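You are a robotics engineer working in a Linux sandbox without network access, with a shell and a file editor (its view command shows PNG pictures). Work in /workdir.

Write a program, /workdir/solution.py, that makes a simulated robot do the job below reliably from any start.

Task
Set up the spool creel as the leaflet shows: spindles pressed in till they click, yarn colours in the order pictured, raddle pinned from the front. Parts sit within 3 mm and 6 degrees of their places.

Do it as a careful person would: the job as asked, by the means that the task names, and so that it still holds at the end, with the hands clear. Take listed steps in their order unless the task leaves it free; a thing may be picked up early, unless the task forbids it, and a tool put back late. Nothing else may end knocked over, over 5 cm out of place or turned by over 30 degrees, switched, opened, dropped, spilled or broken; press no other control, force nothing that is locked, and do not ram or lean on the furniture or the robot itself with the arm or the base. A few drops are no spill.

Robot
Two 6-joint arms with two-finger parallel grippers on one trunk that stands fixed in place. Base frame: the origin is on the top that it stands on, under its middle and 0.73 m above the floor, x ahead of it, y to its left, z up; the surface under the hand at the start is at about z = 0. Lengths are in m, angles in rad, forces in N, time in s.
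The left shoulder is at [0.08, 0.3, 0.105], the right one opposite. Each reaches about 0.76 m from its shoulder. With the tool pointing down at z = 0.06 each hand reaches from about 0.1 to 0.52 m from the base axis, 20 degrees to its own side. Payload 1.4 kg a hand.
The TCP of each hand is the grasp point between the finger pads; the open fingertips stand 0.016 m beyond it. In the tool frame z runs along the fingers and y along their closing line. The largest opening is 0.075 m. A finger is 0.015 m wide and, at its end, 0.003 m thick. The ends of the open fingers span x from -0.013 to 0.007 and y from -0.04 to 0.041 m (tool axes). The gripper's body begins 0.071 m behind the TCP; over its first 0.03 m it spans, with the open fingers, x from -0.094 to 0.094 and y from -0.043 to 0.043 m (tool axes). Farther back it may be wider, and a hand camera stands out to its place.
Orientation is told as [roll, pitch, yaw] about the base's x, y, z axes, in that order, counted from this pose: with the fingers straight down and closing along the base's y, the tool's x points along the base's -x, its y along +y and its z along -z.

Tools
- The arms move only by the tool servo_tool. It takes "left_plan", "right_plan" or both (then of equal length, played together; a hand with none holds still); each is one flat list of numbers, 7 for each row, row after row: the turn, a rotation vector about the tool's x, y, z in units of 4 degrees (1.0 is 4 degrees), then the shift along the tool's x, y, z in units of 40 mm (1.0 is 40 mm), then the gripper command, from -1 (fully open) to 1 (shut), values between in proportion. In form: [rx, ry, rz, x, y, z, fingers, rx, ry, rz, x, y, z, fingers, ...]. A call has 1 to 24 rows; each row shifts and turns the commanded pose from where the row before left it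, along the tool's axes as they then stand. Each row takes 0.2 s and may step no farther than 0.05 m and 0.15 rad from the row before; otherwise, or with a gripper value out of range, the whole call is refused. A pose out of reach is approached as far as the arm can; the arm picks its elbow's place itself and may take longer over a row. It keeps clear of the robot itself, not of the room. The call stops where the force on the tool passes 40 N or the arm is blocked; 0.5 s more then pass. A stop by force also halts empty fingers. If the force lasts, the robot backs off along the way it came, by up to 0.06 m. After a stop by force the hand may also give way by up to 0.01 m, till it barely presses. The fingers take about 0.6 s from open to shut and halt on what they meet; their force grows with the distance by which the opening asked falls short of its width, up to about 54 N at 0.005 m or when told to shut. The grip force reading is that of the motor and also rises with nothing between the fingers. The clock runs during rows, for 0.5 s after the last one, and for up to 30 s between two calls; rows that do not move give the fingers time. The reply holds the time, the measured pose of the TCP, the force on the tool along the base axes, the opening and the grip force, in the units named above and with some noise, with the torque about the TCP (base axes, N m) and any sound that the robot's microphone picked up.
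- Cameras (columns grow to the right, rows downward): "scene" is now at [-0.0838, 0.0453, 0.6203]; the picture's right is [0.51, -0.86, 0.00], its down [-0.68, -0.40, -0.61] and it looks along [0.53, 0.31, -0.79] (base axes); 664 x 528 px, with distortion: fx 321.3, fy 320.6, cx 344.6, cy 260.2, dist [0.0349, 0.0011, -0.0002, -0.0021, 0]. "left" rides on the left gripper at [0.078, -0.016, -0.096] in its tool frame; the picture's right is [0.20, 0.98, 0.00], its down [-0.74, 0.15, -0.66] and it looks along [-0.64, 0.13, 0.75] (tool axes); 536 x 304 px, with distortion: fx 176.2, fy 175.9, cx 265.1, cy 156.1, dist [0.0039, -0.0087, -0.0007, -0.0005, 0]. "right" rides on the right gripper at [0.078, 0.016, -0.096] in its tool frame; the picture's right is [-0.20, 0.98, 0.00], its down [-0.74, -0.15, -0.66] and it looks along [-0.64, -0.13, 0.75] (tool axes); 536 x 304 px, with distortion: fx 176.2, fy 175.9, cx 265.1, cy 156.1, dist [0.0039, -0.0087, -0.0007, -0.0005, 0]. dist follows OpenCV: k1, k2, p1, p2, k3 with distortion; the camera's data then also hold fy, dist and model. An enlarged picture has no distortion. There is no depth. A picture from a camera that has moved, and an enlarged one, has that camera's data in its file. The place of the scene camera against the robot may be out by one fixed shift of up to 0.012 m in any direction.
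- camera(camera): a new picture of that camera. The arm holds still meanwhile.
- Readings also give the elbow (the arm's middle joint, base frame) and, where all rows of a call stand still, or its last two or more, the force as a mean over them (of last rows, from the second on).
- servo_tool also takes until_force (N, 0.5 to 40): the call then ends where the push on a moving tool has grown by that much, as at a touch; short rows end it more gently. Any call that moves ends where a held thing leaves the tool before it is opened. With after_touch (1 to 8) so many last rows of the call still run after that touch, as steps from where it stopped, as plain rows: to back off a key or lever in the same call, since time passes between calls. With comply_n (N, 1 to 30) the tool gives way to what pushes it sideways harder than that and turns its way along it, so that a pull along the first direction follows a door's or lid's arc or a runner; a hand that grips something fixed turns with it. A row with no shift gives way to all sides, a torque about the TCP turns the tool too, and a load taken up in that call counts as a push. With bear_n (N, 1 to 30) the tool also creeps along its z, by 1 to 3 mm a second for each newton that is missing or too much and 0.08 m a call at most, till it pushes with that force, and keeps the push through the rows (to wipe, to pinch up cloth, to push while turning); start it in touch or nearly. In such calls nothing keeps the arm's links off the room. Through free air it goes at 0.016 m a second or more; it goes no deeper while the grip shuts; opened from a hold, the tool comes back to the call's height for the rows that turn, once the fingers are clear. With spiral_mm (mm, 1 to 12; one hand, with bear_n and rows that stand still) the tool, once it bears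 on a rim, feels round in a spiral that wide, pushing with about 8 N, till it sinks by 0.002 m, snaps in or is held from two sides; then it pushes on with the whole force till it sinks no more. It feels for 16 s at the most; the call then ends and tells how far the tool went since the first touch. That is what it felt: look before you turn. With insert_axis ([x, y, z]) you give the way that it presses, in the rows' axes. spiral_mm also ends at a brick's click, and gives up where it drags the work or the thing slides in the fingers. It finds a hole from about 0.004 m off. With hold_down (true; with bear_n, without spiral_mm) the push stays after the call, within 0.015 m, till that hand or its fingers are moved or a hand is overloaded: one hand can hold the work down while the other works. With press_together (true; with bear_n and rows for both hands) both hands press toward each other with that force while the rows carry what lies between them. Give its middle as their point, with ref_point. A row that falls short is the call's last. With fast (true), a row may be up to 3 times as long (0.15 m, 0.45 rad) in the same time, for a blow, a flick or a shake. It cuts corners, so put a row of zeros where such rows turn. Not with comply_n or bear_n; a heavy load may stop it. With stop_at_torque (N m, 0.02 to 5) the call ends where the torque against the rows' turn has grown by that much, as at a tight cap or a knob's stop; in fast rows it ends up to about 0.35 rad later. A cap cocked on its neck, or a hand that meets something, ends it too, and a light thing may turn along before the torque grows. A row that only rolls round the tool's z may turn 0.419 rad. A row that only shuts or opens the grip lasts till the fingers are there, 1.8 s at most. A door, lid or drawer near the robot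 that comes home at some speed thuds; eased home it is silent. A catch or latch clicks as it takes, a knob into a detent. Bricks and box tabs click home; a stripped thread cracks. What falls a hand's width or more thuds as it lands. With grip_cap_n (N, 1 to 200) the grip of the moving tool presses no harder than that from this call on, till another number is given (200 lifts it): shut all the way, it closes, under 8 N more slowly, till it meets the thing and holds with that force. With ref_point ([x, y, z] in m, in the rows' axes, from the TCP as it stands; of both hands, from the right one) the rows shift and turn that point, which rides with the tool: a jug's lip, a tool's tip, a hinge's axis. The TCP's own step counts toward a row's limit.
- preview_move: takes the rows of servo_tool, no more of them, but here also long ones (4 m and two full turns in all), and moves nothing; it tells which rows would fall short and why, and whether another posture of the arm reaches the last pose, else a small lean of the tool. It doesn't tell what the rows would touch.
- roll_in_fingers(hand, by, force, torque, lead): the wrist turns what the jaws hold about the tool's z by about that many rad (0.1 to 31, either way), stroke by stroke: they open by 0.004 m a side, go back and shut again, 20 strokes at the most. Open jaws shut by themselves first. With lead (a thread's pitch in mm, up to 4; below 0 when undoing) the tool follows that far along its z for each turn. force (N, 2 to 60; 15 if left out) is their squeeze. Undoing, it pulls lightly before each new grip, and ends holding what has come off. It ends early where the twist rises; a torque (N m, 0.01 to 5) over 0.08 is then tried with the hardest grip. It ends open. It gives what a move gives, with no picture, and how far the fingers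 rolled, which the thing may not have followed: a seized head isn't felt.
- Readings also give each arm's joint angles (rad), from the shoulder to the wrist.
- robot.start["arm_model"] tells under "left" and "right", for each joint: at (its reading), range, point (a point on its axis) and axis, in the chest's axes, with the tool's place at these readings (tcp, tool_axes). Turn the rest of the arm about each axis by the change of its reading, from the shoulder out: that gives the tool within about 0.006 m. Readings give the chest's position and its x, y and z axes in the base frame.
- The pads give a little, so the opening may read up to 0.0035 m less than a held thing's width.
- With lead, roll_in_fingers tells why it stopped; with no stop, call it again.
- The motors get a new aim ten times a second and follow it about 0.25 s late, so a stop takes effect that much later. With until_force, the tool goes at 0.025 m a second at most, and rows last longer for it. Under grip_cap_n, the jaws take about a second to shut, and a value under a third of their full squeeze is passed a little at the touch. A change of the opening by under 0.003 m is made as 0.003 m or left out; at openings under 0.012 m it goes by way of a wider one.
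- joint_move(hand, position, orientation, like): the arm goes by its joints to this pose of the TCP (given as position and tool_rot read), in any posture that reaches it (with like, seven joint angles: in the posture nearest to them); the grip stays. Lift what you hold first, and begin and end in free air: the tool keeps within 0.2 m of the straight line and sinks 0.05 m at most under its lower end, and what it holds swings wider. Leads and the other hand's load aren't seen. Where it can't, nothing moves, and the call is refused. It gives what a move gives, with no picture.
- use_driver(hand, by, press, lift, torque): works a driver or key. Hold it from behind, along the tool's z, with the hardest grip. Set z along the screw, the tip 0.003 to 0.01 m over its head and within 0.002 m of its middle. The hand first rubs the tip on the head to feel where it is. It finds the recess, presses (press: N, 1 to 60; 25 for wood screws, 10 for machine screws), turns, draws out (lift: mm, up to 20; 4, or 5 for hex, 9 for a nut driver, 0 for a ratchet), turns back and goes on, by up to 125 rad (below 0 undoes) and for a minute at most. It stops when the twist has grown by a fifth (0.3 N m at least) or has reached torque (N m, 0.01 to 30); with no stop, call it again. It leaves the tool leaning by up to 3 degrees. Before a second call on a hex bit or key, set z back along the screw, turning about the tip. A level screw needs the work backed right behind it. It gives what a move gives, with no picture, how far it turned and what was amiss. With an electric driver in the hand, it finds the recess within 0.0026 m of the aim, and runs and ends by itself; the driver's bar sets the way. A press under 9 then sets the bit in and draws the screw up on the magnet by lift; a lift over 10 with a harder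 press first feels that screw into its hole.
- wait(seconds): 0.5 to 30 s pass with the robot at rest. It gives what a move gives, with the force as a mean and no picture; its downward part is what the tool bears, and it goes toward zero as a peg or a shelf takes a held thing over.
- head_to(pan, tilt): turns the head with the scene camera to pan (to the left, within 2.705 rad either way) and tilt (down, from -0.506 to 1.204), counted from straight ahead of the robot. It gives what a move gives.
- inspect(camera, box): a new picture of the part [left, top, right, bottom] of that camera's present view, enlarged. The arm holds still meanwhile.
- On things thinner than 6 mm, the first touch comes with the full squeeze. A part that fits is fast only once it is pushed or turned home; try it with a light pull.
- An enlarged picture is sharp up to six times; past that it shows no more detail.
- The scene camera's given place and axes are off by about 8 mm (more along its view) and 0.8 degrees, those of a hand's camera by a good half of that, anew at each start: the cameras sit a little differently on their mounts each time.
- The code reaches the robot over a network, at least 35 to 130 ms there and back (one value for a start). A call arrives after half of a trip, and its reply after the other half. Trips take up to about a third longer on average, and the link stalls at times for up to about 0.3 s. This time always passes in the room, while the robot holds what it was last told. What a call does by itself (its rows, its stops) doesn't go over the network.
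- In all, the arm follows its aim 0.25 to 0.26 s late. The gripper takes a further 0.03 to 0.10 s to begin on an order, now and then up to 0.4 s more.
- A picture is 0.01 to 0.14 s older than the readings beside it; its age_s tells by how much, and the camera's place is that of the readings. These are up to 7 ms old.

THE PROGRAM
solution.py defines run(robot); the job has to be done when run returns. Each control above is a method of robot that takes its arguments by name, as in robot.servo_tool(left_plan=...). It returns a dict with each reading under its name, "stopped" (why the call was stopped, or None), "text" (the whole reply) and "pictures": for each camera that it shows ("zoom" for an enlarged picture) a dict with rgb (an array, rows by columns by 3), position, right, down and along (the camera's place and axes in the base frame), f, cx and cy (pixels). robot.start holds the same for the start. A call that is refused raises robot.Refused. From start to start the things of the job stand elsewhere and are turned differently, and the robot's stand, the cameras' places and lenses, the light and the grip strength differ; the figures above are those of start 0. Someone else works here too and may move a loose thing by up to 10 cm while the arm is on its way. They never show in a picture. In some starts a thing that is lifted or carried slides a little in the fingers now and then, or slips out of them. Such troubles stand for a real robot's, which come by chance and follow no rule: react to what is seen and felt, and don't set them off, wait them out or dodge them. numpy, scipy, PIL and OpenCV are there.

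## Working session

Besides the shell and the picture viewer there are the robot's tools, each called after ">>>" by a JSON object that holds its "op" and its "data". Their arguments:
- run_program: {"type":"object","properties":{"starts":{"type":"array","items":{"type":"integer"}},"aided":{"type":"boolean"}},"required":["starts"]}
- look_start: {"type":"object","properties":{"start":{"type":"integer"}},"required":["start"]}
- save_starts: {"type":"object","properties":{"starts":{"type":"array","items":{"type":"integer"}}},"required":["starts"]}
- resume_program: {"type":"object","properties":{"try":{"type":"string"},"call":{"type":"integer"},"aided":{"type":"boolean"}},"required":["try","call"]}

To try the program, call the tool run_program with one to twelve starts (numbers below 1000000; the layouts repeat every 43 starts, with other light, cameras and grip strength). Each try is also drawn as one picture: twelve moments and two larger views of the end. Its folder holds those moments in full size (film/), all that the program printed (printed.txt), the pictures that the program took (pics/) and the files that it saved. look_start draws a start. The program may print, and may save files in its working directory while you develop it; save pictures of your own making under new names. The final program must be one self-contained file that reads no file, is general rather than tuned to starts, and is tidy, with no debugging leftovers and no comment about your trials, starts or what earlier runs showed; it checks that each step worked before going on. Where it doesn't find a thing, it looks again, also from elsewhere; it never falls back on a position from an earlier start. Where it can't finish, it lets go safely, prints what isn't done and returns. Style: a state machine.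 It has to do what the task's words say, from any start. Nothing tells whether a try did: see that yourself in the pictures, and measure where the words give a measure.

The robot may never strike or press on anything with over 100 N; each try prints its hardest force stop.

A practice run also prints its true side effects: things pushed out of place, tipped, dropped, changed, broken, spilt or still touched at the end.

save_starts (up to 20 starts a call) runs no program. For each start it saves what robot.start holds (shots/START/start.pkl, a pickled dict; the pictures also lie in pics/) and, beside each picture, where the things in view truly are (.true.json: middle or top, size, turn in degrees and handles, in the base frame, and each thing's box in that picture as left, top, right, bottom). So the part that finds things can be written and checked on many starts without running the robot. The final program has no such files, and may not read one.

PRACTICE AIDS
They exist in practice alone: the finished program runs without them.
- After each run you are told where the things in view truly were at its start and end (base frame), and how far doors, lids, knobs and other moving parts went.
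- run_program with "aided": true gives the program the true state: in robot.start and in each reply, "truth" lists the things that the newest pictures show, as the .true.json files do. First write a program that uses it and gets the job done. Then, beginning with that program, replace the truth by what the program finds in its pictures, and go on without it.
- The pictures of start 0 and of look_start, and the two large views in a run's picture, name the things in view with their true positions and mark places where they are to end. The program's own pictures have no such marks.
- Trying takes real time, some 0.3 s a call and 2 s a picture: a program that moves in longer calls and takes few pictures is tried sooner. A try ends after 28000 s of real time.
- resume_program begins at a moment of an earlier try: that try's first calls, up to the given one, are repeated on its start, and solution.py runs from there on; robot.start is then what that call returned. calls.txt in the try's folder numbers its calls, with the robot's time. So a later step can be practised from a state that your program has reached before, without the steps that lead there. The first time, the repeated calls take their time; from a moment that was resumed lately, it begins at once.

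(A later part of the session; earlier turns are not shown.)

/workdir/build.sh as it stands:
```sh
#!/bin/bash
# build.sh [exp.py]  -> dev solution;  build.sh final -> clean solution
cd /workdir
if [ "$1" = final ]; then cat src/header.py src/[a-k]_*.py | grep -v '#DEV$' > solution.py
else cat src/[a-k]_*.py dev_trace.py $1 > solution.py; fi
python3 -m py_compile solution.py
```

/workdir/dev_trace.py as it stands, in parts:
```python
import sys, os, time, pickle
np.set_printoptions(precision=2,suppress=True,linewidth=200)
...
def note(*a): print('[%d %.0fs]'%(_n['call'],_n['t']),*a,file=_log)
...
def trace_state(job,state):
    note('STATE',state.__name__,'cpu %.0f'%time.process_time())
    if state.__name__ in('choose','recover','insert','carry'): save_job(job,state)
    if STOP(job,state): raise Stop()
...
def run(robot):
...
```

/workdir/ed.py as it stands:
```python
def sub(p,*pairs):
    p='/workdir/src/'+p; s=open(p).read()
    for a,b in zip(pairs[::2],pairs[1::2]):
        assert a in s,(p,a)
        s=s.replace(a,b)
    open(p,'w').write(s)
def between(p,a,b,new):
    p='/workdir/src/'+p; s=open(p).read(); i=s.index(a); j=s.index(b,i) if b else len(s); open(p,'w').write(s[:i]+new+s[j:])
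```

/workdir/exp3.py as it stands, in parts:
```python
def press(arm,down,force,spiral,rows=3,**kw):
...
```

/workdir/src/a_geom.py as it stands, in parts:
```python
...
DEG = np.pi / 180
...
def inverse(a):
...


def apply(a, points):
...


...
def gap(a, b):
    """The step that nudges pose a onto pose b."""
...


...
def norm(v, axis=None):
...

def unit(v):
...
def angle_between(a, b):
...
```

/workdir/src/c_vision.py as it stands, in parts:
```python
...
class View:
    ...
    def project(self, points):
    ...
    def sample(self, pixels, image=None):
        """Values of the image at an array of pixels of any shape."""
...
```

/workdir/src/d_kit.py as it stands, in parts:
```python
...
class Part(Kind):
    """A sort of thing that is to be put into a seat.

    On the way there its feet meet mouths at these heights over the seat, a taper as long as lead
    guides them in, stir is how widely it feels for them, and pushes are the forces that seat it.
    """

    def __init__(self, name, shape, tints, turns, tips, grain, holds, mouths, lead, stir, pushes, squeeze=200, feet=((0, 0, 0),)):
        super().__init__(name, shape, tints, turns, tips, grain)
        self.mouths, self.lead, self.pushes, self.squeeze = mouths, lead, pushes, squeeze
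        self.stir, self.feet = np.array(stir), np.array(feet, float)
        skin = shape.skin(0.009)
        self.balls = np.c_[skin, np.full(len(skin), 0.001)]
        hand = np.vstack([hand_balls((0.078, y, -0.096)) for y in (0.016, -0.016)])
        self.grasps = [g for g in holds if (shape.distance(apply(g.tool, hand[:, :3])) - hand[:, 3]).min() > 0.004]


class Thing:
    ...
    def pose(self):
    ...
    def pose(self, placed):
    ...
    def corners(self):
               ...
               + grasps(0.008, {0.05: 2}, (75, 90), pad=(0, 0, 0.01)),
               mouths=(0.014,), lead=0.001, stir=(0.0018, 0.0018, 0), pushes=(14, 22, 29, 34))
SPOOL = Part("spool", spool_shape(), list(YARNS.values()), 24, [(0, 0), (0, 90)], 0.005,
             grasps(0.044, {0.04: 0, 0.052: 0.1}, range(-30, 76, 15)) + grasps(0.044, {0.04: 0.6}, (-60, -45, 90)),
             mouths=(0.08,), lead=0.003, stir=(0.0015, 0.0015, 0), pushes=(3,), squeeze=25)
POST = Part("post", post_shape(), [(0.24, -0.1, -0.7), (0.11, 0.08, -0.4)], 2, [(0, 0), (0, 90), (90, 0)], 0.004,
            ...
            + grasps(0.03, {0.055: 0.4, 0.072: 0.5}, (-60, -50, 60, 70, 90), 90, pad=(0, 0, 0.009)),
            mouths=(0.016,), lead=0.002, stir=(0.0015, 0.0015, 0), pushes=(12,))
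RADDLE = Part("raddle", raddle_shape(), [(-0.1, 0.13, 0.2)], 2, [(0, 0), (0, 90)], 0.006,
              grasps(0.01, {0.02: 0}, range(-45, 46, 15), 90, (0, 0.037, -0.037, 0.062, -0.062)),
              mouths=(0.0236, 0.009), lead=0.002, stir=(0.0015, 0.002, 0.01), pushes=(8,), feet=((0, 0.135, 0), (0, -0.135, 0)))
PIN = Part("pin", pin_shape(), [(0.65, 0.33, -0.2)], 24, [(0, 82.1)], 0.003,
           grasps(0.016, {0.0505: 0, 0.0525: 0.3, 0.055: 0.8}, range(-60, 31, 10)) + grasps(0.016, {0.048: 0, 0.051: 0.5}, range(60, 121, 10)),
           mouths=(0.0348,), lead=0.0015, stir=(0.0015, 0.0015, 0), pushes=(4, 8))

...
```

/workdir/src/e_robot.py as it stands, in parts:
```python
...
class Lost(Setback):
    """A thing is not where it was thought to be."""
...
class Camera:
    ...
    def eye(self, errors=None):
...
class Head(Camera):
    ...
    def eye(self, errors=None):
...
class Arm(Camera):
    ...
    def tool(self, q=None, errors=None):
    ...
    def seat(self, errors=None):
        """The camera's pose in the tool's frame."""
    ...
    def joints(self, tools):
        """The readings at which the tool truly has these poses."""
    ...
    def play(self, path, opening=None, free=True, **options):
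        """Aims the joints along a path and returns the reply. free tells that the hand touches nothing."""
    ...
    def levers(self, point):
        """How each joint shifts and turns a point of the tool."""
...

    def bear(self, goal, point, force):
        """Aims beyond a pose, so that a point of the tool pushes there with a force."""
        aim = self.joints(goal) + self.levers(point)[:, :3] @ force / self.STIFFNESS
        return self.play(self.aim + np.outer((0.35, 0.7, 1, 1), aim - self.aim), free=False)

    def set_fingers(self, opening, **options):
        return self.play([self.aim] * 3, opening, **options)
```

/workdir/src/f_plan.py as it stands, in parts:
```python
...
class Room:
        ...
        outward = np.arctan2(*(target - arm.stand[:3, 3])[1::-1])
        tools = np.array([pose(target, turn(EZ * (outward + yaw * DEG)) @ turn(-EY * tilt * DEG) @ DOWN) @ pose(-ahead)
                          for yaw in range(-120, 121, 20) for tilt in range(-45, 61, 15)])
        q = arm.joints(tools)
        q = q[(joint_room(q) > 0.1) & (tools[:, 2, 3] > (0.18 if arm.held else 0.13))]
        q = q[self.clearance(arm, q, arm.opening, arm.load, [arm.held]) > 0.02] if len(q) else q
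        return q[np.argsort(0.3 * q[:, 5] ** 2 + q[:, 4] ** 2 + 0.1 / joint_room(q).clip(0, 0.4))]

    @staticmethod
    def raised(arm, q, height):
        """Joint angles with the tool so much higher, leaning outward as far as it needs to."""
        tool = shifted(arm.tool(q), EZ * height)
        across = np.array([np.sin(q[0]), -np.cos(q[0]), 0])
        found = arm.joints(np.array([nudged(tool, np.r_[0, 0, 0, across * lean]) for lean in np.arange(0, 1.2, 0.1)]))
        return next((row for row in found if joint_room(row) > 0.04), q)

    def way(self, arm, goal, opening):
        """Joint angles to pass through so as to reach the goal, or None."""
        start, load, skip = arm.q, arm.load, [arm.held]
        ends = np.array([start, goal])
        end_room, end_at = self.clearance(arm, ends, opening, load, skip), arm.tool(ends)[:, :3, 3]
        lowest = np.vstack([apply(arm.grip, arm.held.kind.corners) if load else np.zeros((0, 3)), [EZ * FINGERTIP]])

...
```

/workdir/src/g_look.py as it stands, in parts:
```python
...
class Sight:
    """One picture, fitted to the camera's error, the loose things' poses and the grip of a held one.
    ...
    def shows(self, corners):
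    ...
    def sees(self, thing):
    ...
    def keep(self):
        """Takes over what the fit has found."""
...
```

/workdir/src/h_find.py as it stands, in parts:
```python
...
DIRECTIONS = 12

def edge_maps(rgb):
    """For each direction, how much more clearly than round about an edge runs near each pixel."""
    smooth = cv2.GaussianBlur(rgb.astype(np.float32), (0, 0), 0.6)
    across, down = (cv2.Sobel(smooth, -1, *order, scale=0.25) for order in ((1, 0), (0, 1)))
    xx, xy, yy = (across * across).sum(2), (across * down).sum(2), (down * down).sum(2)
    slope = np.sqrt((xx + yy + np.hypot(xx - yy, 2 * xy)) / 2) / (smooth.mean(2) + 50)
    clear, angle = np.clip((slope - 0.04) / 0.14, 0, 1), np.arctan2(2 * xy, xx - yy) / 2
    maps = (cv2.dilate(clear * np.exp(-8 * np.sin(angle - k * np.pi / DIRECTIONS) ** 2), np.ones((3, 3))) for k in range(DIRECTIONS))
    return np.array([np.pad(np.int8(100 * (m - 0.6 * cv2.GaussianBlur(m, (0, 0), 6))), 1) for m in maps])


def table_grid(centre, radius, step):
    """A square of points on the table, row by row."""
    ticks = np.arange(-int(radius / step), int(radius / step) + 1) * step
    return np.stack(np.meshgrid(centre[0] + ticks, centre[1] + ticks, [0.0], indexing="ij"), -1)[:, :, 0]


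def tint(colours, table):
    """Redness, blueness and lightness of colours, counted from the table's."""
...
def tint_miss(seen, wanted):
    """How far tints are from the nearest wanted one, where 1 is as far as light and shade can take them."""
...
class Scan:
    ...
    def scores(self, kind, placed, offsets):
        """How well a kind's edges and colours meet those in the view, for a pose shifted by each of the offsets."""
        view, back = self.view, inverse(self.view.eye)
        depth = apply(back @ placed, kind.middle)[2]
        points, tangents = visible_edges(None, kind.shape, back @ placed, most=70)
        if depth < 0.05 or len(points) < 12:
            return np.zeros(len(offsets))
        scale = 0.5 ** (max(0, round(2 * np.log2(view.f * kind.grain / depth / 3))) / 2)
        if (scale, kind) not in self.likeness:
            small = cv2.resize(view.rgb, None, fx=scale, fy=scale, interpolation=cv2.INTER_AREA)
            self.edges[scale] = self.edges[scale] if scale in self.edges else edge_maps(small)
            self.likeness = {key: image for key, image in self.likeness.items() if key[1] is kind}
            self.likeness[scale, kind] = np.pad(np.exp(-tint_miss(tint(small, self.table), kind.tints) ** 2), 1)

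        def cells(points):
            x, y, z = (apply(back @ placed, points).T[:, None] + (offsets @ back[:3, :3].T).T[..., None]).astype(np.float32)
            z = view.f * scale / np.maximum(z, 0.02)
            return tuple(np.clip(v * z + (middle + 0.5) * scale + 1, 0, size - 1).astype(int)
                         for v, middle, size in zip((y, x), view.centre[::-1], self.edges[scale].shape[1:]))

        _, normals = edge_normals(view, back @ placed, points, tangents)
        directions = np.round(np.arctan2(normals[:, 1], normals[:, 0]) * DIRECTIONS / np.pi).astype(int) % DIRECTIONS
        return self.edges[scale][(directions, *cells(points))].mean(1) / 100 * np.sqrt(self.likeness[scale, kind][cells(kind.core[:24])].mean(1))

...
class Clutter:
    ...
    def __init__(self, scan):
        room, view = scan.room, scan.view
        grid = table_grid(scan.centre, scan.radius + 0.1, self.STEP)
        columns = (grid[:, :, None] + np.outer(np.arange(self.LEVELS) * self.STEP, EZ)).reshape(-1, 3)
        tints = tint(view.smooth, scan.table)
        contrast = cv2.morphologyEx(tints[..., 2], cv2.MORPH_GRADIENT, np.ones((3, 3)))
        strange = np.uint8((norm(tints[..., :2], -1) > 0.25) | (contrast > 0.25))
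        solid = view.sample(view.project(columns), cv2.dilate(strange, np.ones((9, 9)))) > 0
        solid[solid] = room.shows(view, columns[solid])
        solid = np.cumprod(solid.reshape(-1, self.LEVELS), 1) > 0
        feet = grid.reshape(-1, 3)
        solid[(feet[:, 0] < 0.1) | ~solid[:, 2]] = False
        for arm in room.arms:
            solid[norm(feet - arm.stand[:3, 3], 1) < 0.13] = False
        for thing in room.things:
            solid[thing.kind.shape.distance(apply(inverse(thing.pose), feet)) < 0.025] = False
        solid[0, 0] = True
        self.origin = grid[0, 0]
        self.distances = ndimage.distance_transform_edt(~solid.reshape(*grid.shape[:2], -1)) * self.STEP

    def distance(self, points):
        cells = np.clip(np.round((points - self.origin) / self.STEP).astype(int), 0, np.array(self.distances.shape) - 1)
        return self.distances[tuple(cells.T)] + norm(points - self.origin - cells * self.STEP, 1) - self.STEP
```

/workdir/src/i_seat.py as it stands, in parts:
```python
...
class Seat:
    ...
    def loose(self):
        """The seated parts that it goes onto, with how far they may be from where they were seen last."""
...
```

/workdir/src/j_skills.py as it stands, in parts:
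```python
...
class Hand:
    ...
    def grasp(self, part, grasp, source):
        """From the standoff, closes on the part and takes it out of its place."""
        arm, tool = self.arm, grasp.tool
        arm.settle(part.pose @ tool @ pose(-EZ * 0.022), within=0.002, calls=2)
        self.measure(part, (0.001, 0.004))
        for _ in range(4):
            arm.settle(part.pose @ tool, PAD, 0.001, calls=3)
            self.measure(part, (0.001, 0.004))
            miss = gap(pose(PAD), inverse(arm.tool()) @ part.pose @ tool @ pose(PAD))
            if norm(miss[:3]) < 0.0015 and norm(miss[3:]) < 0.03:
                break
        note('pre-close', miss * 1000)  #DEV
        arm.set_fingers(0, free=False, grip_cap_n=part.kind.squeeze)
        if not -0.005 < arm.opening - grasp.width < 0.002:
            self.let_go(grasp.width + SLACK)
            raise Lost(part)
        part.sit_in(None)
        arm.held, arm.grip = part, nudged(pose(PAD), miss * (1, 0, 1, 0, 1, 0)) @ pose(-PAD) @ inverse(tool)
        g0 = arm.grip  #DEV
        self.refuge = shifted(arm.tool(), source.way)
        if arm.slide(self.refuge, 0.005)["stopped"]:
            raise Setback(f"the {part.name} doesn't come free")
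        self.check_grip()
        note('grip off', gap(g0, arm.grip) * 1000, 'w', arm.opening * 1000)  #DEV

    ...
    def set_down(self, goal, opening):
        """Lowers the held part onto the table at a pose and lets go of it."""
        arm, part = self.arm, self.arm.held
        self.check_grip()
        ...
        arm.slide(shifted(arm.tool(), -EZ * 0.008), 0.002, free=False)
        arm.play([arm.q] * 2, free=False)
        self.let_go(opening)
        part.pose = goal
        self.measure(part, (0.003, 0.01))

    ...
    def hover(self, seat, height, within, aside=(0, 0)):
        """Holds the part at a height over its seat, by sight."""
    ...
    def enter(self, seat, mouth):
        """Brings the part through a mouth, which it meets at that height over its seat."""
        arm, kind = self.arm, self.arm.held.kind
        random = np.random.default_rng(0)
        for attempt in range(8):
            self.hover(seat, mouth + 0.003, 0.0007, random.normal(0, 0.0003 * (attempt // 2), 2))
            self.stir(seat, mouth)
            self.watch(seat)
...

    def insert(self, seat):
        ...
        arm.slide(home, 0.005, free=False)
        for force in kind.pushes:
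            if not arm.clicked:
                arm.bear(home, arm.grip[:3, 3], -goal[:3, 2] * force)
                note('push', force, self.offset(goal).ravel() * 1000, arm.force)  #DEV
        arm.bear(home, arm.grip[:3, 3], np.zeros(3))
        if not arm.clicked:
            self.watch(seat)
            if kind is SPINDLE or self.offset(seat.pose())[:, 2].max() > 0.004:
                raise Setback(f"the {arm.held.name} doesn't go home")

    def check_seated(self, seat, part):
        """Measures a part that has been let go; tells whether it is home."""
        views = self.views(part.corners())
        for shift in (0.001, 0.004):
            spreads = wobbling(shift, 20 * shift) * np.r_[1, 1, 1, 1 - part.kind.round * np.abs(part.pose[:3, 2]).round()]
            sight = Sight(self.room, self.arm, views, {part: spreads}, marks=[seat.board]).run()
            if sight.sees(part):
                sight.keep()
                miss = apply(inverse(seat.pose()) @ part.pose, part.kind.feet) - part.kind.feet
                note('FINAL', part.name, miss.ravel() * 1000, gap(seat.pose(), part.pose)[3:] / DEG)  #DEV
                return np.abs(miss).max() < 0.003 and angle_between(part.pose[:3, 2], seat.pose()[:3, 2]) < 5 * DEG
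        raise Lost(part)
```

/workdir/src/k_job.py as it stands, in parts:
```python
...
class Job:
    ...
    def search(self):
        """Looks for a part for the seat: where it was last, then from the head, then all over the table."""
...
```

```bash
cd /workdir; awk -F'[][ ]' '$2>=818' runs/040_start0/out.txt | grep -v "2 rows" | cut -c1-210
```

```text
[818 912s]    pic 185 l f152 r8 raddle 0.82/125 base 0.68/69 | [-0.1 -0.5 -0.1 -0.3  0.1 -0.1] [ 0.9 -0.1 -0.1 -0.1 -0.3 -0.4]
[818 912s] FINAL raddle [ 0.59  1.59  1.47  0.05  1.6  -0.61] [ 0.44 -0.42 -0.12]
[818 912s] STATE choose cpu 86
[818 912s] STATE plan cpu 86
[818 912s] CHOOSE left pin left tilt 80 w16 at [ 0.  0. 51.] cost 6.4 
[818 912s] STATE reach cpu 86
[818 912s]    sweep l [ 0.5  -0.32  0.48  1.31  0.06 -1.09] -> [ 0.5  -0.38  0.32  1.43  0.06 -1.09]
[819 914s]    sweep l [ 0.5  -0.39  0.32  1.44  0.06 -1.09] -> [-1.41  0.28 -0.05  1.22  0.23  1.74]
[822 927s]    sweep l [-1.41  0.28 -0.05  1.21  0.23  1.74] -> [-1.41  0.3   0.13  1.02  0.23  1.74]
[825 928s]    pic 186 l f152 r12 pin 0.70/129 base 0.52/19 holder 0.96/260 block 0.88/188 | [-0.4 -0.5 -1.6 -0.2 -0.   0.2] [-0.   0.2  0.   0.   0.   0.8]
[825 928s] STATE grasp cpu 86
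[828 930s]    pic 187 l f152 r8 pin 0.65/122 holder 0.90/260 block 0.73/187 | [-1.4 -1.3  0.3 -0.1 -0.1 -0.3] [-0.1 -0.   0.   0.   0.   0. ]
[832 932s]    pic 188 l f152 r8 pin 0.65/105 holder 0.80/222 block 0.93/186 | [ 0.8  0.4 -0.3 -0.  -0.1  0.1] [-0.  -0.2  0.   0.   0.   0. ]
[832 932s] pre-close [-0.68 -0.18 -1.22  3.93 -3.57 -4.06]
[833 934s]    l 3 rows {'grip_cap_n': 200} err [1.32 0.63 1.01] [  1   2  -2   1 -11   3] F [ 0.  -5.6  4. ] w 14.6 g 53.9  
[836 936s]    pic 189 l f152 r8 pin 0.52/156 holder 0.95/108 block 0.88/165 | [ 1.2  0.3 -0.7 -0.   0.4  0.1] [-0.   0.1 -0.  -0.  -0.1  0. ]
[836 936s] grip off [-0.04  0.16  0.04 -0.01 -1.5   0.2 ] w 14.6
[836 936s] STATE carry cpu 87
[836 936s]    sweep l [-1.51  0.34  0.29  0.84  0.25  1.64] -> [-1.53  0.33  0.1   1.29  0.21  1.57]
[837 940s]    sweep l [-1.53  0.33  0.1   1.3   0.21  1.57] -> [ 0.09 -0.29  0.19  1.21  0.08 -0.06]
[839 949s]    sweep l [ 0.1  -0.29  0.19  1.22  0.07 -0.06] -> [ 1.42 -0.13  0.27  1.49 -0.01 -1.63]
[841 957s]    sweep l [ 1.43 -0.14  0.28  1.49 -0.01 -1.62] -> [ 1.46 -0.04  0.51  1.27 -0.15 -1.69]
[842 959s] STATE insert cpu 88
[844 959s]    pic 190 l f152 r8 post 0.71/172 pin 0.62/162 base 0.80/105 | [-0.4  0.9 -0.9  0.   0.2  0.1] [0.4 0.1 0.  0.  0.6 0. ] [ 0.   0.1 -0.  -0.  -0.   0.1]
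[844 959s]    at [ 1.14 -0.59 52.98] [-0.1  -0.38 -0.07] F [ 0.  -1.8  0.5]
[849 962s]    pic 191 l f152 r8 post 0.87/160 pin 0.62/162 base 0.83/110 | [-0.4  0.6 -0.2 -0.   0.1  0.1] [ 0.2  0.  -0.  -0.  -0.1 -0.1] [ 0.3 -0.   0.1 -0.  -0.1  0.1]
[849 962s]    at [ 0.18 -0.63 38.39] [ 0.01 -0.34 -0.61] F [-0.8  4.9  0.5]
[850 968s]    l 24 rows {'comply_n': 30} err [-2.6  -2.1  -1.02] [ -5  -4   0  -9  -7 -16] F [-2.4 -1.8 -0.7] w 14.6 g 54.0  
[852 968s]    pic 192 l f152 r8 post 0.86/181 pin 0.60/140 base 0.82/119 | [-0.4  0.8  0.5  0.1 -0.1  0.1] [ 0.2  0.1 -0.  -0.3  0.3 -0.1] [-0.4 -0.1 -0.1 -0.   0.2  0.1]
[852 968s]    at [ 0.16 -0.26 31.29] [ 0.19 -0.09 -0.51] F [-2.4 -1.8 -0.7]
[852 968s] RES pin 0 above -3.5 IN
[854 972s] push 4 [0.15 0.37 0.18] [0.1 4.9 2.3]
[855 973s] push 8 [-1.76  0.82 -3.23] [-5.8  2.5  1.6]
[858 974s]    pic 193 l f152 r10 post 0.69/204 pin 0.71/80 base 0.77/93 | [-2.1  0.6  0.5 -0.2 -0.7  0. ] [ 0.1  0.3 -0.1  0.6  1.3  0.4] [ 0.4  0.   0.1 -0.  -0.2  0.1]
[858 974s]    at [-1.02 -0.57  1.  ] [-0.02  0.78  0.39] F [-2.7 -2.9  3. ]
[858 974s] STATE release cpu 89
[862 978s]    pic 194 l f152 r8 pin 0.66/125 base 0.74/147 | [ 1.1 -0.8  0.7  0.1 -0.1 -0.3] [-3.   0.6 -0.1  0.   0.5 -0.6]
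[862 978s] FINAL pin [-0.27 -0.58  2.98] [-0.34 -0.14 -0.65]
[862 978s] STATE choose cpu 89
[862 978s] STATE plan cpu 89
[862 978s] CHOOSE right pin right tilt 90 w16 at [ 0.  0. 51.] cost 5.8 
[862 978s] STATE reach cpu 90
[862 978s]    sweep l [ 1.3   0.    0.29  1.42 -0.2  -1.87] -> [ 2.3   0.4  -0.45  1.45  0.    0.  ]
[863 984s]    sweep r [-2.3   0.4  -0.44  1.45 -0.    0.  ] -> [ 1.02 -0.1   0.05  1.2   0.    0.  ]
[867 994s]    pic 195 r f152 r41 base 0.67/260 leaflet 0.67/260 holder 0.80/260 block 0.90/212 rack 0.91/249 rack 0.83/249 post 0.82/141 post 0.92/153 spindle 0.95/13 spindle 0.85/26 pin 0.62/116 pin 0.77/128 r
[867 994s]    sweep r [ 1.02 -0.1   0.05  1.2   0.01  0.01] -> [ 1.22  0.25 -0.2   0.9  -0.4   0.7 ]
[869 997s]    pic 196 r f152 r9 base 0.86/137 leaflet 0.74/260 holder 0.99/74 block 0.78/72 rack 0.98/226 rack 0.93/226 post 0.64/155 post 0.90/199 spindle 0.87/12 spindle 0.65/15 spindle 0.85/28 spindle 0.94/1
[869 997s]    sweep r [ 1.22  0.24 -0.19  0.9  -0.39  0.7 ] -> [ 0.82  0.    0.1   0.9   0.4  -0.7 ]
[871 1002s]    pic 197 r f152 r8 base 0.68/215 leaflet 0.67/260 holder 0.97/260 block 1.00/66 rack 0.94/223 rack 0.86/189 post 0.87/187 post 0.98/235 spindle 0.53/8 spindle 0.75/10 spindle 0.89/33 spindle 0.78/
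[871 1002s]    sweep r [ 0.82  0.    0.09  0.9   0.4  -0.7 ] -> [ 1.22  0.22  0.19  1.12 -0.03 -1.97]
[874 1008s]    pic 198 r f152 r13 pin 0.80/106 base 0.75/115 holder 0.93/260 block 0.89/190 rack 0.61/32 | [ 2.8 -2.3  1.5  0.2 -0.3 -0.5] [-0.5 -0.   0.   0.   0.   0.3]
[874 1008s] STATE grasp cpu 93
[878 1010s]    pic 199 r f152 r8 pin 0.80/99 base 0.72/91 holder 0.92/260 block 0.89/190 | [-0.5  0.2  0.2  0.  -0.   0.2] [-0.   0.   0.   0.   0.  -0.2]
[881 1012s]    pic 200 r f152 r8 pin 0.82/88 base 0.66/78 holder 0.91/260 block 0.86/192 | [-0.2  0.1  0.7  0.2 -0.1  0. ] [-0.  -0.   0.   0.   0.   0.2]
[881 1012s] pre-close [-0.19  1.11 -0.06 -1.94 -4.14 -2.09]
[882 1014s]    r 3 rows {'grip_cap_n': 200} err [-0.22 -1.83  0.47] [-2  4 -3 -3  5 -7] F [-0.1  4.5  5.4] w 14.3 g 53.4  
[885 1016s]    pic 201 r f152 r8 pin 0.71/153 base 0.79/42 holder 0.98/258 block 0.97/99 | [ 2.7 -2.5 -1.4 -0.1  0.2 -0.5] [ 0.8 -0.2  0.2 -0.  -0.4  0.3]
[885 1016s] grip off [ 0.85  0.09  0.57 -0.04 -6.6   5.14] w 14.3
[885 1016s] STATE carry cpu 93
[885 1016s]    sweep r [ 1.36  0.24  0.4   0.9  -0.03 -1.84] -> [ 1.44  0.01  0.46 -0.27  0.31 -1.86]
[886 1022s]    sweep r [ 1.44  0.01  0.46 -0.26  0.3  -1.86] -> [ 1.42  0.48  0.65 -0.89  0.16 -1.67]
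[887 1024s] STATE insert cpu 94
[889 1024s]    pic 202 r f152 r34 post 0.76/81 pin 0.78/153 base 0.79/45 | [-2.7  1.6 -0.7  0.2  0.4  0.7] [ 0.  -0.  -0.   0.   0.1  0.1] [ 0.1 -0.1 -0.  -0.   0.2  0.2]
[889 1024s]    at [ 2.27  1.61 57.05] [ 0.49 -0.89  0.35] F [ 0.4 -1.2  3.5]
[895 1028s]    pic 203 r f152 r8 post 0.91/192 pin 0.77/139 base 0.78/57 | [ 0.2 -0.5 -0.4 -0.   0.  -0.1] [-0.  -0.  -0.   0.2  0.   0.2] [ 0.  -0.1 -0.   0.   0.5  0.1]
[895 1028s]    at [-0.97  1.12 37.44] [ 0.35  0.32 -0.17] F [-1.8 -4.5  3.7]
[899 1031s]    pic 204 r f152 r8 post 0.91/192 pin 0.80/139 base 0.78/56 | [ 0.1 -0.   0.1 -0.  -0.  -0. ] [-0.   0.  -0.   0.2  0.   0.1] [ 0.1 -0.   0.   0.   0.5  0.1]
[899 1031s]    at [-0.74 -0.39 37.06] [ 0.46  0.91 -0.41] F [-1.3 -6.5  3.5]
[900 1036s]    r 24 rows {'comply_n': 30} err [-1.9   0.32  2.64] [-4  4 -2  7  3 -7] F [-1.7 -3.3  1.5] w 14.3 g 54.2  
[902 1036s]    pic 205 r f152 r15 post 0.77/196 pin 0.81/136 base 0.74/59 | [-1.3  0.  -0.1 -0.2 -0.8 -0. ] [-0.1  0.   0.1 -0.5  1.6  0.7] [ 0.1 -0.   0.   0.   0.5  0.1]
[902 1036s]    at [-0.97 -1.31 34.71] [-0.41  1.21 -0.55] F [-1.7 -3.3  1.5]
[902 1036s] RES pin 0 above -0.1 OUT
[906 1038s]    pic 206 r f152 r8 post 0.81/194 pin 0.78/138 base 0.73/58 | [ 0.6 -0.6 -0.6  0.   0.6 -0.3] [-0.1  0.  -0.   0.2 -1.5  0.8] [ 0.2 -0.   0.   0.   0.6  0.1]
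[906 1038s]    at [-0.35  0.3  34.77] [ 0.49  0.99 -0.06] F [-0.2  0.3 -5.7]
[907 1044s]    r 24 rows {'comply_n': 30} err [-1.24  1.06  3.43] [-5  3  2  3  8  0] F [-2.4 -6.1  2.2] w 14.3 g 54.1  
[909 1044s]    pic 207 r f152 r15 post 0.85/194 pin 0.78/132 base 0.71/64 | [-1.2  0.4  0.9  0.1 -0.5 -0.2] [-0.1 -0.   0.1 -0.2  0.9  0.9] [ 0.1 -0.1  0.   0.   0.4  0.1]
[909 1044s]    at [ 0.19 -1.18 32.87] [ 0.28  1.53 -0.1 ] F [-2.4 -6.1  2.2]
[909 1044s] RES pin 1 above -1.9 OUT
[916 1049s]    pic 208 r f152 r9 post 0.78/194 pin 0.77/137 base 0.67/55 | [ 1.3 -1.  -0.5  0.   0.4 -0.4] [-0.1 -0.  -0.   0.  -1.2  0.4] [ 0.1 -0.1  0.   0.   0.5  0.1]
[916 1049s]    at [-0.96  0.03 34.62] [ 0.93  0.77 -0.08] F [0.3 1.  1.3]
[917 1055s]    r 24 rows {'comply_n': 30} err [-1.02  0.24  2.69] [-2  5 -1  3 -1 -8] F [-2.7 -3.9  3.1] w 14.3 g 53.9  
[919 1055s]    pic 209 r f152 r15 post 0.83/195 pin 0.76/132 base 0.70/59 | [-1.7  0.6  0.5 -0.  -0.5  0.1] [-0.1  0.   0.1 -0.2  1.   0.6] [ 0.1 -0.1  0.   0.   0.5  0.1]
[919 1055s]    at [-0.6  -3.25 33.6 ] [ 0.53  0.83 -0.59] F [-2.7 -3.9  3.1]
[919 1055s] RES pin 2 above -1.2 OUT
[925 1059s]    pic 210 r f152 r8 post 0.86/192 pin 0.80/134 base 0.73/54 | [ 1.  -0.7 -0.2  0.1  0.3 -0.3] [-0.   0.  -0.1  0.1 -1.   0.2] [ 0.1 -0.   0.   0.   0.3  0.1]
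[925 1059s]    at [-0.49  0.43 34.44] [ 1.06  1.03 -0.13] F [-0.8 -3.1  3.5]
[926 1065s]    r 24 rows {'comply_n': 30} err [ 0.32 -0.72  0.54] [-2  2 -4  4 10 -5] F [-2.  -5.4  2.4] w 14.3 g 53.5  
[928 1065s]    pic 211 r f152 r14 post 0.80/193 pin 0.77/125 base 0.67/63 | [-0.8 -0.2 -0.1  0.   0.1 -0.3] [-0.   0.1  0.1 -0.1 -0.   1.2] [ 0.1 -0.   0.   0.   0.2  0.1]
[928 1065s]    at [-1.46  0.26 29.29] [ 1.38  1.69 -0.33] F [-2.  -5.4  2.4]
[928 1065s] RES pin 3 above -5.5 IN
[930 1068s] push 4 [-3.38  1.05 -5.81] [-3.2 -6.3  0.3]
[931 1070s] push 8 [-4.75  1.56 -8.31] [-5.7  3.6  1.3]
[934 1071s]    pic 212 r f152 r20 post 0.71/197 pin 0.78/51 base 0.58/97 | [ 0.3  0.3  0.1  0.1 -0.1  0.6] [-0.   0.  -0.1  0.   0.  -1.1] [-0.7 -0.  -0.2 -0.  -0.  -0. ]
[934 1071s]    at [-2.48  0.72 -0.81] [ 1.59  1.36 -0.22] F [0.2 1.2 1.4]
[934 1071s] STATE release cpu 96
[938 1075s]    pic 213 r f152 r8 pin 0.89/96 base 0.55/98 | [ 0.  -0.4 -1.1 -0.1  0.2  0. ] [-1.  -0.8 -1.2  0.  -1.   1.4]
[938 1075s] FINAL pin [-2.28  1.4   0.52] [ 0.22  0.15 -0.26]
[938 1075s] STATE choose cpu 96
[938 1075s] STATE check_all cpu 96
[938 1075s]    sweep r [ 1.21  0.34  0.78 -0.86  0.4  -1.72] -> [ 1.21  0.19  0.71 -0.64  0.4  -1.72]
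[939 1077s]    sweep r [ 1.21  0.19  0.71 -0.65  0.4  -1.72] -> [-2.3   0.26 -0.45  1.39  0.   -0.  ]
[942 1092s]    sweep r [-2.3   0.26 -0.46  1.4   0.01 -0.01] -> [-2.3   0.4  -0.45  1.45  0.    0.  ]
[944 1094s]    pic 214 s f900 r8 base 0.87/260 leaflet 0.80/221 holder 0.86/260 block 0.92/2 rack 0.97/75 rack 0.80/102 post 0.46/170 post 0.70/201 spindle 0.76/10 spindle 0.74/17 spindle 0.67/10 spindle 0.70/1
[944 1094s] CHECK {'spindle 1': (0.76, 0.1), 'spindle 3': (0.7, 0.1), 'spindle 5': (0.75, 0.1), 'spindle 2': (0.8, 0.1), 'spindle 4': (0.74, 0.1), 'spindle 6': (0.67, 0.1), 'blue spool': (0.87, 0.8), 'cream spo
[944 1094s] STATE finish cpu 97
[944 1094s] STATE report cpu 97
```

```bash
cd /workdir; rm -rf runs/0[0-3]*/pics runs/040*/pics; python3 - <<'E'
from ed import *
between('e_robot.py','    def bear(','    def set_fingers','''    def press(self, goal, point, direction, most):
        """Aims farther and farther beyond a pose, until the push at a point of the tool is that hard or something clicks."""
        rest, lean = self.joints(goal), self.levers(point)[:, :3] / self.STIFFNESS
        asked = direction * min(most, 16)
        for _ in range(7):
            aim = rest + lean @ asked
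            reply = self.play(self.aim + np.outer((0.35, 0.7, 1, 1), aim - self.aim), free=False)
            felt = -self.force @ direction
            note('push', asked, gap(goal @ pose(point), self.tool() @ pose(point))[:3] * 1000, self.force)  #DEV
            if self.clicked or reply["stopped"] or felt > most - 1 or norm(asked) > 2.5 * most:
                return
            aside = self.force + felt * direction
            asked = asked + direction * np.clip(1.6 * (most - felt), 4, 12) + 0.6 * unit(aside) * max(norm(aside) - 4, 0)

    def relax(self):
        """Lets the joints give way until the hand bears on nothing."""
        for _ in range(4):
            before = self.read
            self.play([self.q] * 2, free=False)
            if norm(gap(before, self.read)[:3]) < 0.001:
                return

''')
sub('d_kit.py','pushes=(14, 22, 29, 34)','push=33','pushes=(3,)','push=3','pushes=(12,)','push=10','pushes=(8,)','push=8','pushes=(4, 8)','push=5',
 'stir, pushes, squeeze','stir, push, squeeze','self.pushes, self.squeeze = mouths, lead, pushes','self.push, self.squeeze = mouths, lead, push','and pushes are the forces that seat it','and push is the force that seats it at the most')
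between('j_skills.py','        for force in kind.pushes:','        if not arm.clicked:\n            self.watch','''        if not arm.clicked:
            arm.press(home, arm.grip[:3, 3], -goal[:3, 2], kind.push)
        arm.relax()
''')
sub('j_skills.py','''        arm.play([arm.q] * 2, free=False)
''','''        arm.relax()
''','''        random = np.random.default_rng(0)
        for attempt in range(8):
            self.hover(seat, mouth + 0.003, 0.0007, random.normal(0, 0.0003 * (attempt // 2), 2))
''','''        ray = unit(-apply(inverse(seat.pose()), arm.eye()[:3, 3])[:2])
        for attempt, farther in enumerate((0, 1, -1, 2, 0, -2, 1, -1)):
            self.hover(seat, mouth + 0.003, 0.0007, 0.0013 * farther * ray)
''','''        """Brings the part through a mouth, which it meets at that height over its seat."""''','''        """Brings the part through a mouth, which it meets at that height over its seat.

        The camera judges distance least well, so the attempts spread along its line of sight.
        """''',
"note('pre-close', miss * 1000)","note('pre-close', miss * 1000, part.local[:3, 3] * 1000 if part.base else '')")
between('j_skills.py','    def check_seated','','''    def check_seated(self, seat, part):
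        """Measures a part that has been let go; tells whether it is home."""
        views, along = self.views(part.corners()), np.abs(seat.pose()[:3, 2]).round()
        part.pose = seat.pose()
        for shift in (0.0007, 0.004):
            spreads = np.r_[np.maximum(shift, 0.003 * along), 15 * shift * (1 - part.kind.round * along)]
            sight = Sight(self.room, self.arm, views, {part: spreads, **seat.loose()}, marks=[seat.board]).run()
            if sight.sees(part):
                sight.keep()
                miss = apply(inverse(seat.pose()) @ part.pose, part.kind.feet) - part.kind.feet
                note('FINAL', part.name, miss.ravel() * 1000, gap(seat.pose(), part.pose)[3:] / DEG)  #DEV
                return np.abs(miss).max() < 0.003 and miss[:, 2].max() < 0.002 and angle_between(part.pose[:3, 2], seat.pose()[:3, 2]) < 5 * DEG
        raise Lost(part)
''')
s=open('dev_trace.py').read()
s=s.replace("'cpu %.0f'%time.process_time())","'cpu %.0f wall %.0f mem %.0f'%(time.process_time(),time.time()-_t0,resource.getrusage(0).ru_maxrss/1024))").replace("import sys, os, time, pickle","import sys, os, time, pickle, resource\n_t0=time.time()")
open('dev_trace.py','w').write(s)
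E
./build.sh; cat > t_mem.py <<'E'
import resource,sys
sys.argv=['x','15']
exec(open('/workdir/t_survey.py').read().replace('ims=[]','ims=[]; print(resource.getrusage(0).ru_maxrss/1024)'))
print(resource.getrusage(0).ru_maxrss/1024)
E
python3 t_mem.py | cut -c1-100; free -m; awk -F'[][ ]' '$2>=747 && $2<=790' runs/040_start0/out.txt | grep -E " at |push|RES" | cut -c1-210
```

```text
130.921875
15 50s ['blue', 'orange', 'cream', 'green', 'yellow', 'red'] {'base': 1, 'leaflet': 1, 'post holder'
    0.0 99.0 0.2 0.2 0.2 0.4 0.3 99.0 0.3 0.4 0.2 0.2 0.4 0.5 0.5 1.0 1.8 0.4 0.6 75.4 0.0 0.1 69.3 
467.8125
               total        used        free      shared  buff/cache   available
Mem:            3984         341        3384          13         483        3643
Swap:              0           0           0
[751 845s]    at [-2.08  2.71 38.61 -1.28  2.74 34.45] [0.88 0.25 0.17] F [-0.6  0.4  0.5]
[756 848s]    at [-0.19  0.49 27.81  0.22  0.51 25.15] [ 0.56 -0.71  0.08] F [ 4.1 -0.9  0. ]
[759 854s]    at [ 0.95  0.49 21.21  0.06  0.52 17.61] [ 0.76 -0.94 -0.19] F [-0.4 -1.   1.8]
[759 854s] RES raddle 0 above -2.4 OUT
[763 856s]    at [-0.01  0.41 27.06 -0.56  0.41 26.  ] [ 0.22  0.33 -0.12] F [-2.6 -1.5 -4.1]
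[766 862s]    at [ 1.89 -3.66 15.08  0.15 -3.5  24.24] [-1.94 -0.05 -0.37] F [-0.2  0.5  4.7]
[766 862s] RES raddle 1 above 0.6 OUT
[773 867s]    at [-0.15  0.63 25.82 -0.55  0.64 27.15] [-0.28  0.19 -0.08] F [ 2.5  2.5 -0.4]
[776 872s]    at [ 0.92  1.17 17.66  0.35  1.17 17.99] [-0.07  0.19 -0.12] F [ 0.9 -0.6  1.8]
[776 872s] RES raddle 2 above -5.6 IN
[780 875s]    at [ 0.89  0.06 11.2  -0.47  0.06 12.21] [-0.22  0.28 -0.29] F [ 0.5  0.7 -0.8]
[783 880s]    at [-0.75 -0.1   4.99 -1.91 -0.1   4.15] [ 0.18  0.37 -0.25] F [0.9 0.6 1.8]
[783 880s] RES raddle 0 above -4.0 IN
[785 883s] push 8 [-1.83  0.1   2.59 -3.27  0.11  1.03] [-2.1 -0.5 12.4]
[788 884s]    at [-1.67  0.05  4.04 -2.63  0.07  1.44] [ 0.55  0.42 -0.2 ] F [-4.2  3.7  8.5]
```

```bash
cd /workdir; python3 - <<'E'
from ed import *
sub('j_skills.py',"[:, 2].max() > 0.004:","[:, 2].max() > 0.006:")
E
./build.sh; cat > t_mem.py <<'E'
import resource,sys,tracemalloc
sys.argv=['x','15']
src=open('/workdir/t_survey.py').read().replace('ims=[]','''ims=[]
def wrap(o,n):
    f=getattr(o,n) if o else globals()[n]
    def g(*a,**k):
        c=tracemalloc.get_traced_memory()[0]; tracemalloc.reset_peak(); t=time.time(); r=f(*a,**k); print(n,getattr(a[-1],'name',''),int(c/1e6),int(tracemalloc.get_traced_memory()[1]/1e6),int(resource.getrusage(0).ru_maxrss/1024),'%.1f'%(time.time()-t)); return r
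    setattr(o,n,g) if o else globals().__setitem__(n,g)
wrap(Scan,'guesses'); wrap(Clutter,'__init__'); tracemalloc.start()
''')
exec(src)
E
python3 t_mem.py | cut -c1-100
```

```text
guesses base 49 128 216 2.2
guesses leaflet 49 130 229 2.4
guesses post holder 73 375 498 5.7
guesses pin block 148 261 498 2.8
guesses spindle rack 148 261 498 4.6
guesses post 148 275 498 15.5
guesses raddle 149 193 498 23.1
guesses raddle rests 136 261 498 5.9
guesses spool 147 274 498 14.2
__init__  148 284 498 1.6
15 113s ['blue', 'orange', 'cream', 'green', 'yellow', 'red'] {'base': 1, 'leaflet': 1, 'post holder
    0.0 99.0 0.2 0.2 0.2 0.4 0.3 99.0 0.3 0.4 0.2 0.2 0.4 0.5 0.5 1.0 1.8 0.4 0.6 75.4 0.0 0.1 69.3 
```

```bash
cd /workdir; python3 - <<'E'
from ed import *
between('h_find.py','def edge_maps','def table_grid','''def edge_strengths(rgb):
    """How clear an edge is at each pixel, and the angle of its normal."""
    xx = xy = yy = level = 0
    for channel in cv2.split(rgb):
        smooth = cv2.GaussianBlur(channel.astype(np.float32), (0, 0), 0.6)
        across, down = (cv2.Sobel(smooth, -1, *order, scale=0.25) for order in ((1, 0), (0, 1)))
        xx, xy, yy, level = xx + across * across, xy + across * down, yy + down * down, level + smooth / 3
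    slope = np.sqrt((xx + yy + np.hypot(xx - yy, 2 * xy)) / 2) / (level + 50)
    return np.clip((slope - 0.04) / 0.14, 0, 1), np.arctan2(2 * xy, xx - yy) / 2


def edge_maps(rgb):
    """For each direction, how much more clearly than round about an edge runs near each pixel."""
    clear, angle = edge_strengths(rgb)
    maps = np.zeros((DIRECTIONS, *np.add(clear.shape, 2)), np.int8)
    for k in range(DIRECTIONS):
        near = cv2.dilate(clear * np.exp(-8 * np.sin(angle - k * np.pi / DIRECTIONS) ** 2), np.ones((3, 3)))
        maps[k, 1:-1, 1:-1] = 100 * (near - 0.6 * cv2.GaussianBlur(near, (0, 0), 6))
    return maps


def in_bands(function, rows):
    """Applies a function to a long array bit by bit, which spares memory."""
    return np.concatenate([function(band) for band in np.array_split(rows, 12)])


''')
sub('h_find.py','np.pad(np.exp(-tint_miss(tint(small, self.table), kind.tints) ** 2), 1)','np.pad(in_bands(lambda band: np.exp(-tint_miss(tint(band, self.table), kind.tints) ** 2), small), 1)',
'''        tints = tint(view.smooth, scan.table)
        contrast = cv2.morphologyEx(tints[..., 2], cv2.MORPH_GRADIENT, np.ones((3, 3)))
        strange = np.uint8((norm(tints[..., :2], -1) > 0.25) | (contrast > 0.25))
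        solid = view.sample(view.project(columns), cv2.dilate(strange, np.ones((9, 9)))) > 0
        solid[solid] = room.shows(view, columns[solid])
''','''        strange = cv2.dilate(in_bands(lambda band: self.unlike_table(tint(band, scan.table)), view.smooth), np.ones((9, 9)))
        solid = in_bands(lambda points: (view.sample(view.project(points), strange) > 0) & room.shows(view, points), columns)
''','''    def distance(self, points):
        cells''','''    @staticmethod
    def unlike_table(tints):
        contrast = cv2.morphologyEx(tints[..., 2], cv2.MORPH_GRADIENT, np.ones((3, 3)))
        return np.uint8((norm(tints[..., :2], -1) > 0.25) | (contrast > 0.25))

    def distance(self, points):
        cells''','''        room, view = scan.room, scan.view
''','''        room, view = scan.room, scan.view
        scan.edges.clear()
''')
E
./build.sh; python3 t_mem.py | cut -c1-100
```

```text
guesses base 49 101 191 2.0
guesses leaflet 49 102 197 2.3
guesses post holder 73 264 372 5.1
guesses pin block 148 173 372 3.0
guesses spindle rack 148 173 372 4.5
guesses post 148 177 372 15.7
guesses raddle 149 154 372 23.4
guesses raddle rests 136 172 372 5.9
guesses spool 147 173 372 14.0
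__init__  148 148 372 1.9
15 113s ['blue', 'orange', 'cream', 'green', 'yellow', 'red'] {'base': 1, 'leaflet': 1, 'post holder
    0.0 99.0 0.2 0.2 0.2 0.4 0.3 99.0 0.3 0.4 0.2 0.2 0.4 0.5 0.5 1.0 1.8 0.4 0.6 75.4 0.0 0.1 69.3 
```

```bash
cd /workdir; python3 - <<'E'
from ed import *
sub('h_find.py','return np.clip((slope - 0.04) / 0.14, 0, 1), np.arctan2(2 * xy, xx - yy) / 2','return np.dstack([np.clip((slope - 0.04) / 0.14, 0, 1), np.arctan2(2 * xy, xx - yy) / 2])',
'clear, angle = edge_strengths(rgb)','clear, angle = cv2.split(in_bands(edge_strengths, rgb))')
E
./build.sh; python3 t_mem.py | cut -c1-100 | tail -4
cat > sm.py <<'E'
import sys,glob,re,collections
# sm.py RUN [-v]: one summary per start
for d in sorted(glob.glob(f'/workdir/runs/{sys.argv[1]}_*')):
    L=open(d+'/out.txt').read().splitlines(); print('==',d.split('/')[-1],[l for l in L if 'STATE' in l][-1])
    out=[];cur=None
    for l in L:
        n=l.split()[0][1:]
        m=re.search(r'CHOOSE (.*) (left|right) tilt (\S+) w(\d+) at \[(.*)\] cost (\S+) ?(.*)',l)
        if m: out.append(' %s@%s:%s%s/%s%s '%(m[1].replace('spindle ','s').replace(' spool','').replace('left ','L').replace('right ','R'),n,m[2][0],m[3],m[6],m[7]))
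        elif 'RES' in l: out.append('+' if l.endswith('IN') else '-')
        elif 'SETBACK' in l: out.append('\n   !%s %s\n  '%(n,l.split('SETBACK')[1]))
        elif 'Error' in l or 'File' in l: out.append('\n'+l)
    print('  ',re.sub(r'\n  \n','\n',''.join(out)))
E
```

```text
guesses spool 147 173 307 14.6
__init__  148 148 314 2.0
15 114s ['blue', 'orange', 'cream', 'green', 'yellow', 'red'] {'base': 1, 'leaflet': 1, 'post holder
    0.0 99.0 0.2 0.2 0.2 0.4 0.3 99.0 0.3 0.4 0.2 0.2 0.4 0.5 0.5 1.0 1.8 0.4 0.6 75.4 0.0 0.1 69.3 
```

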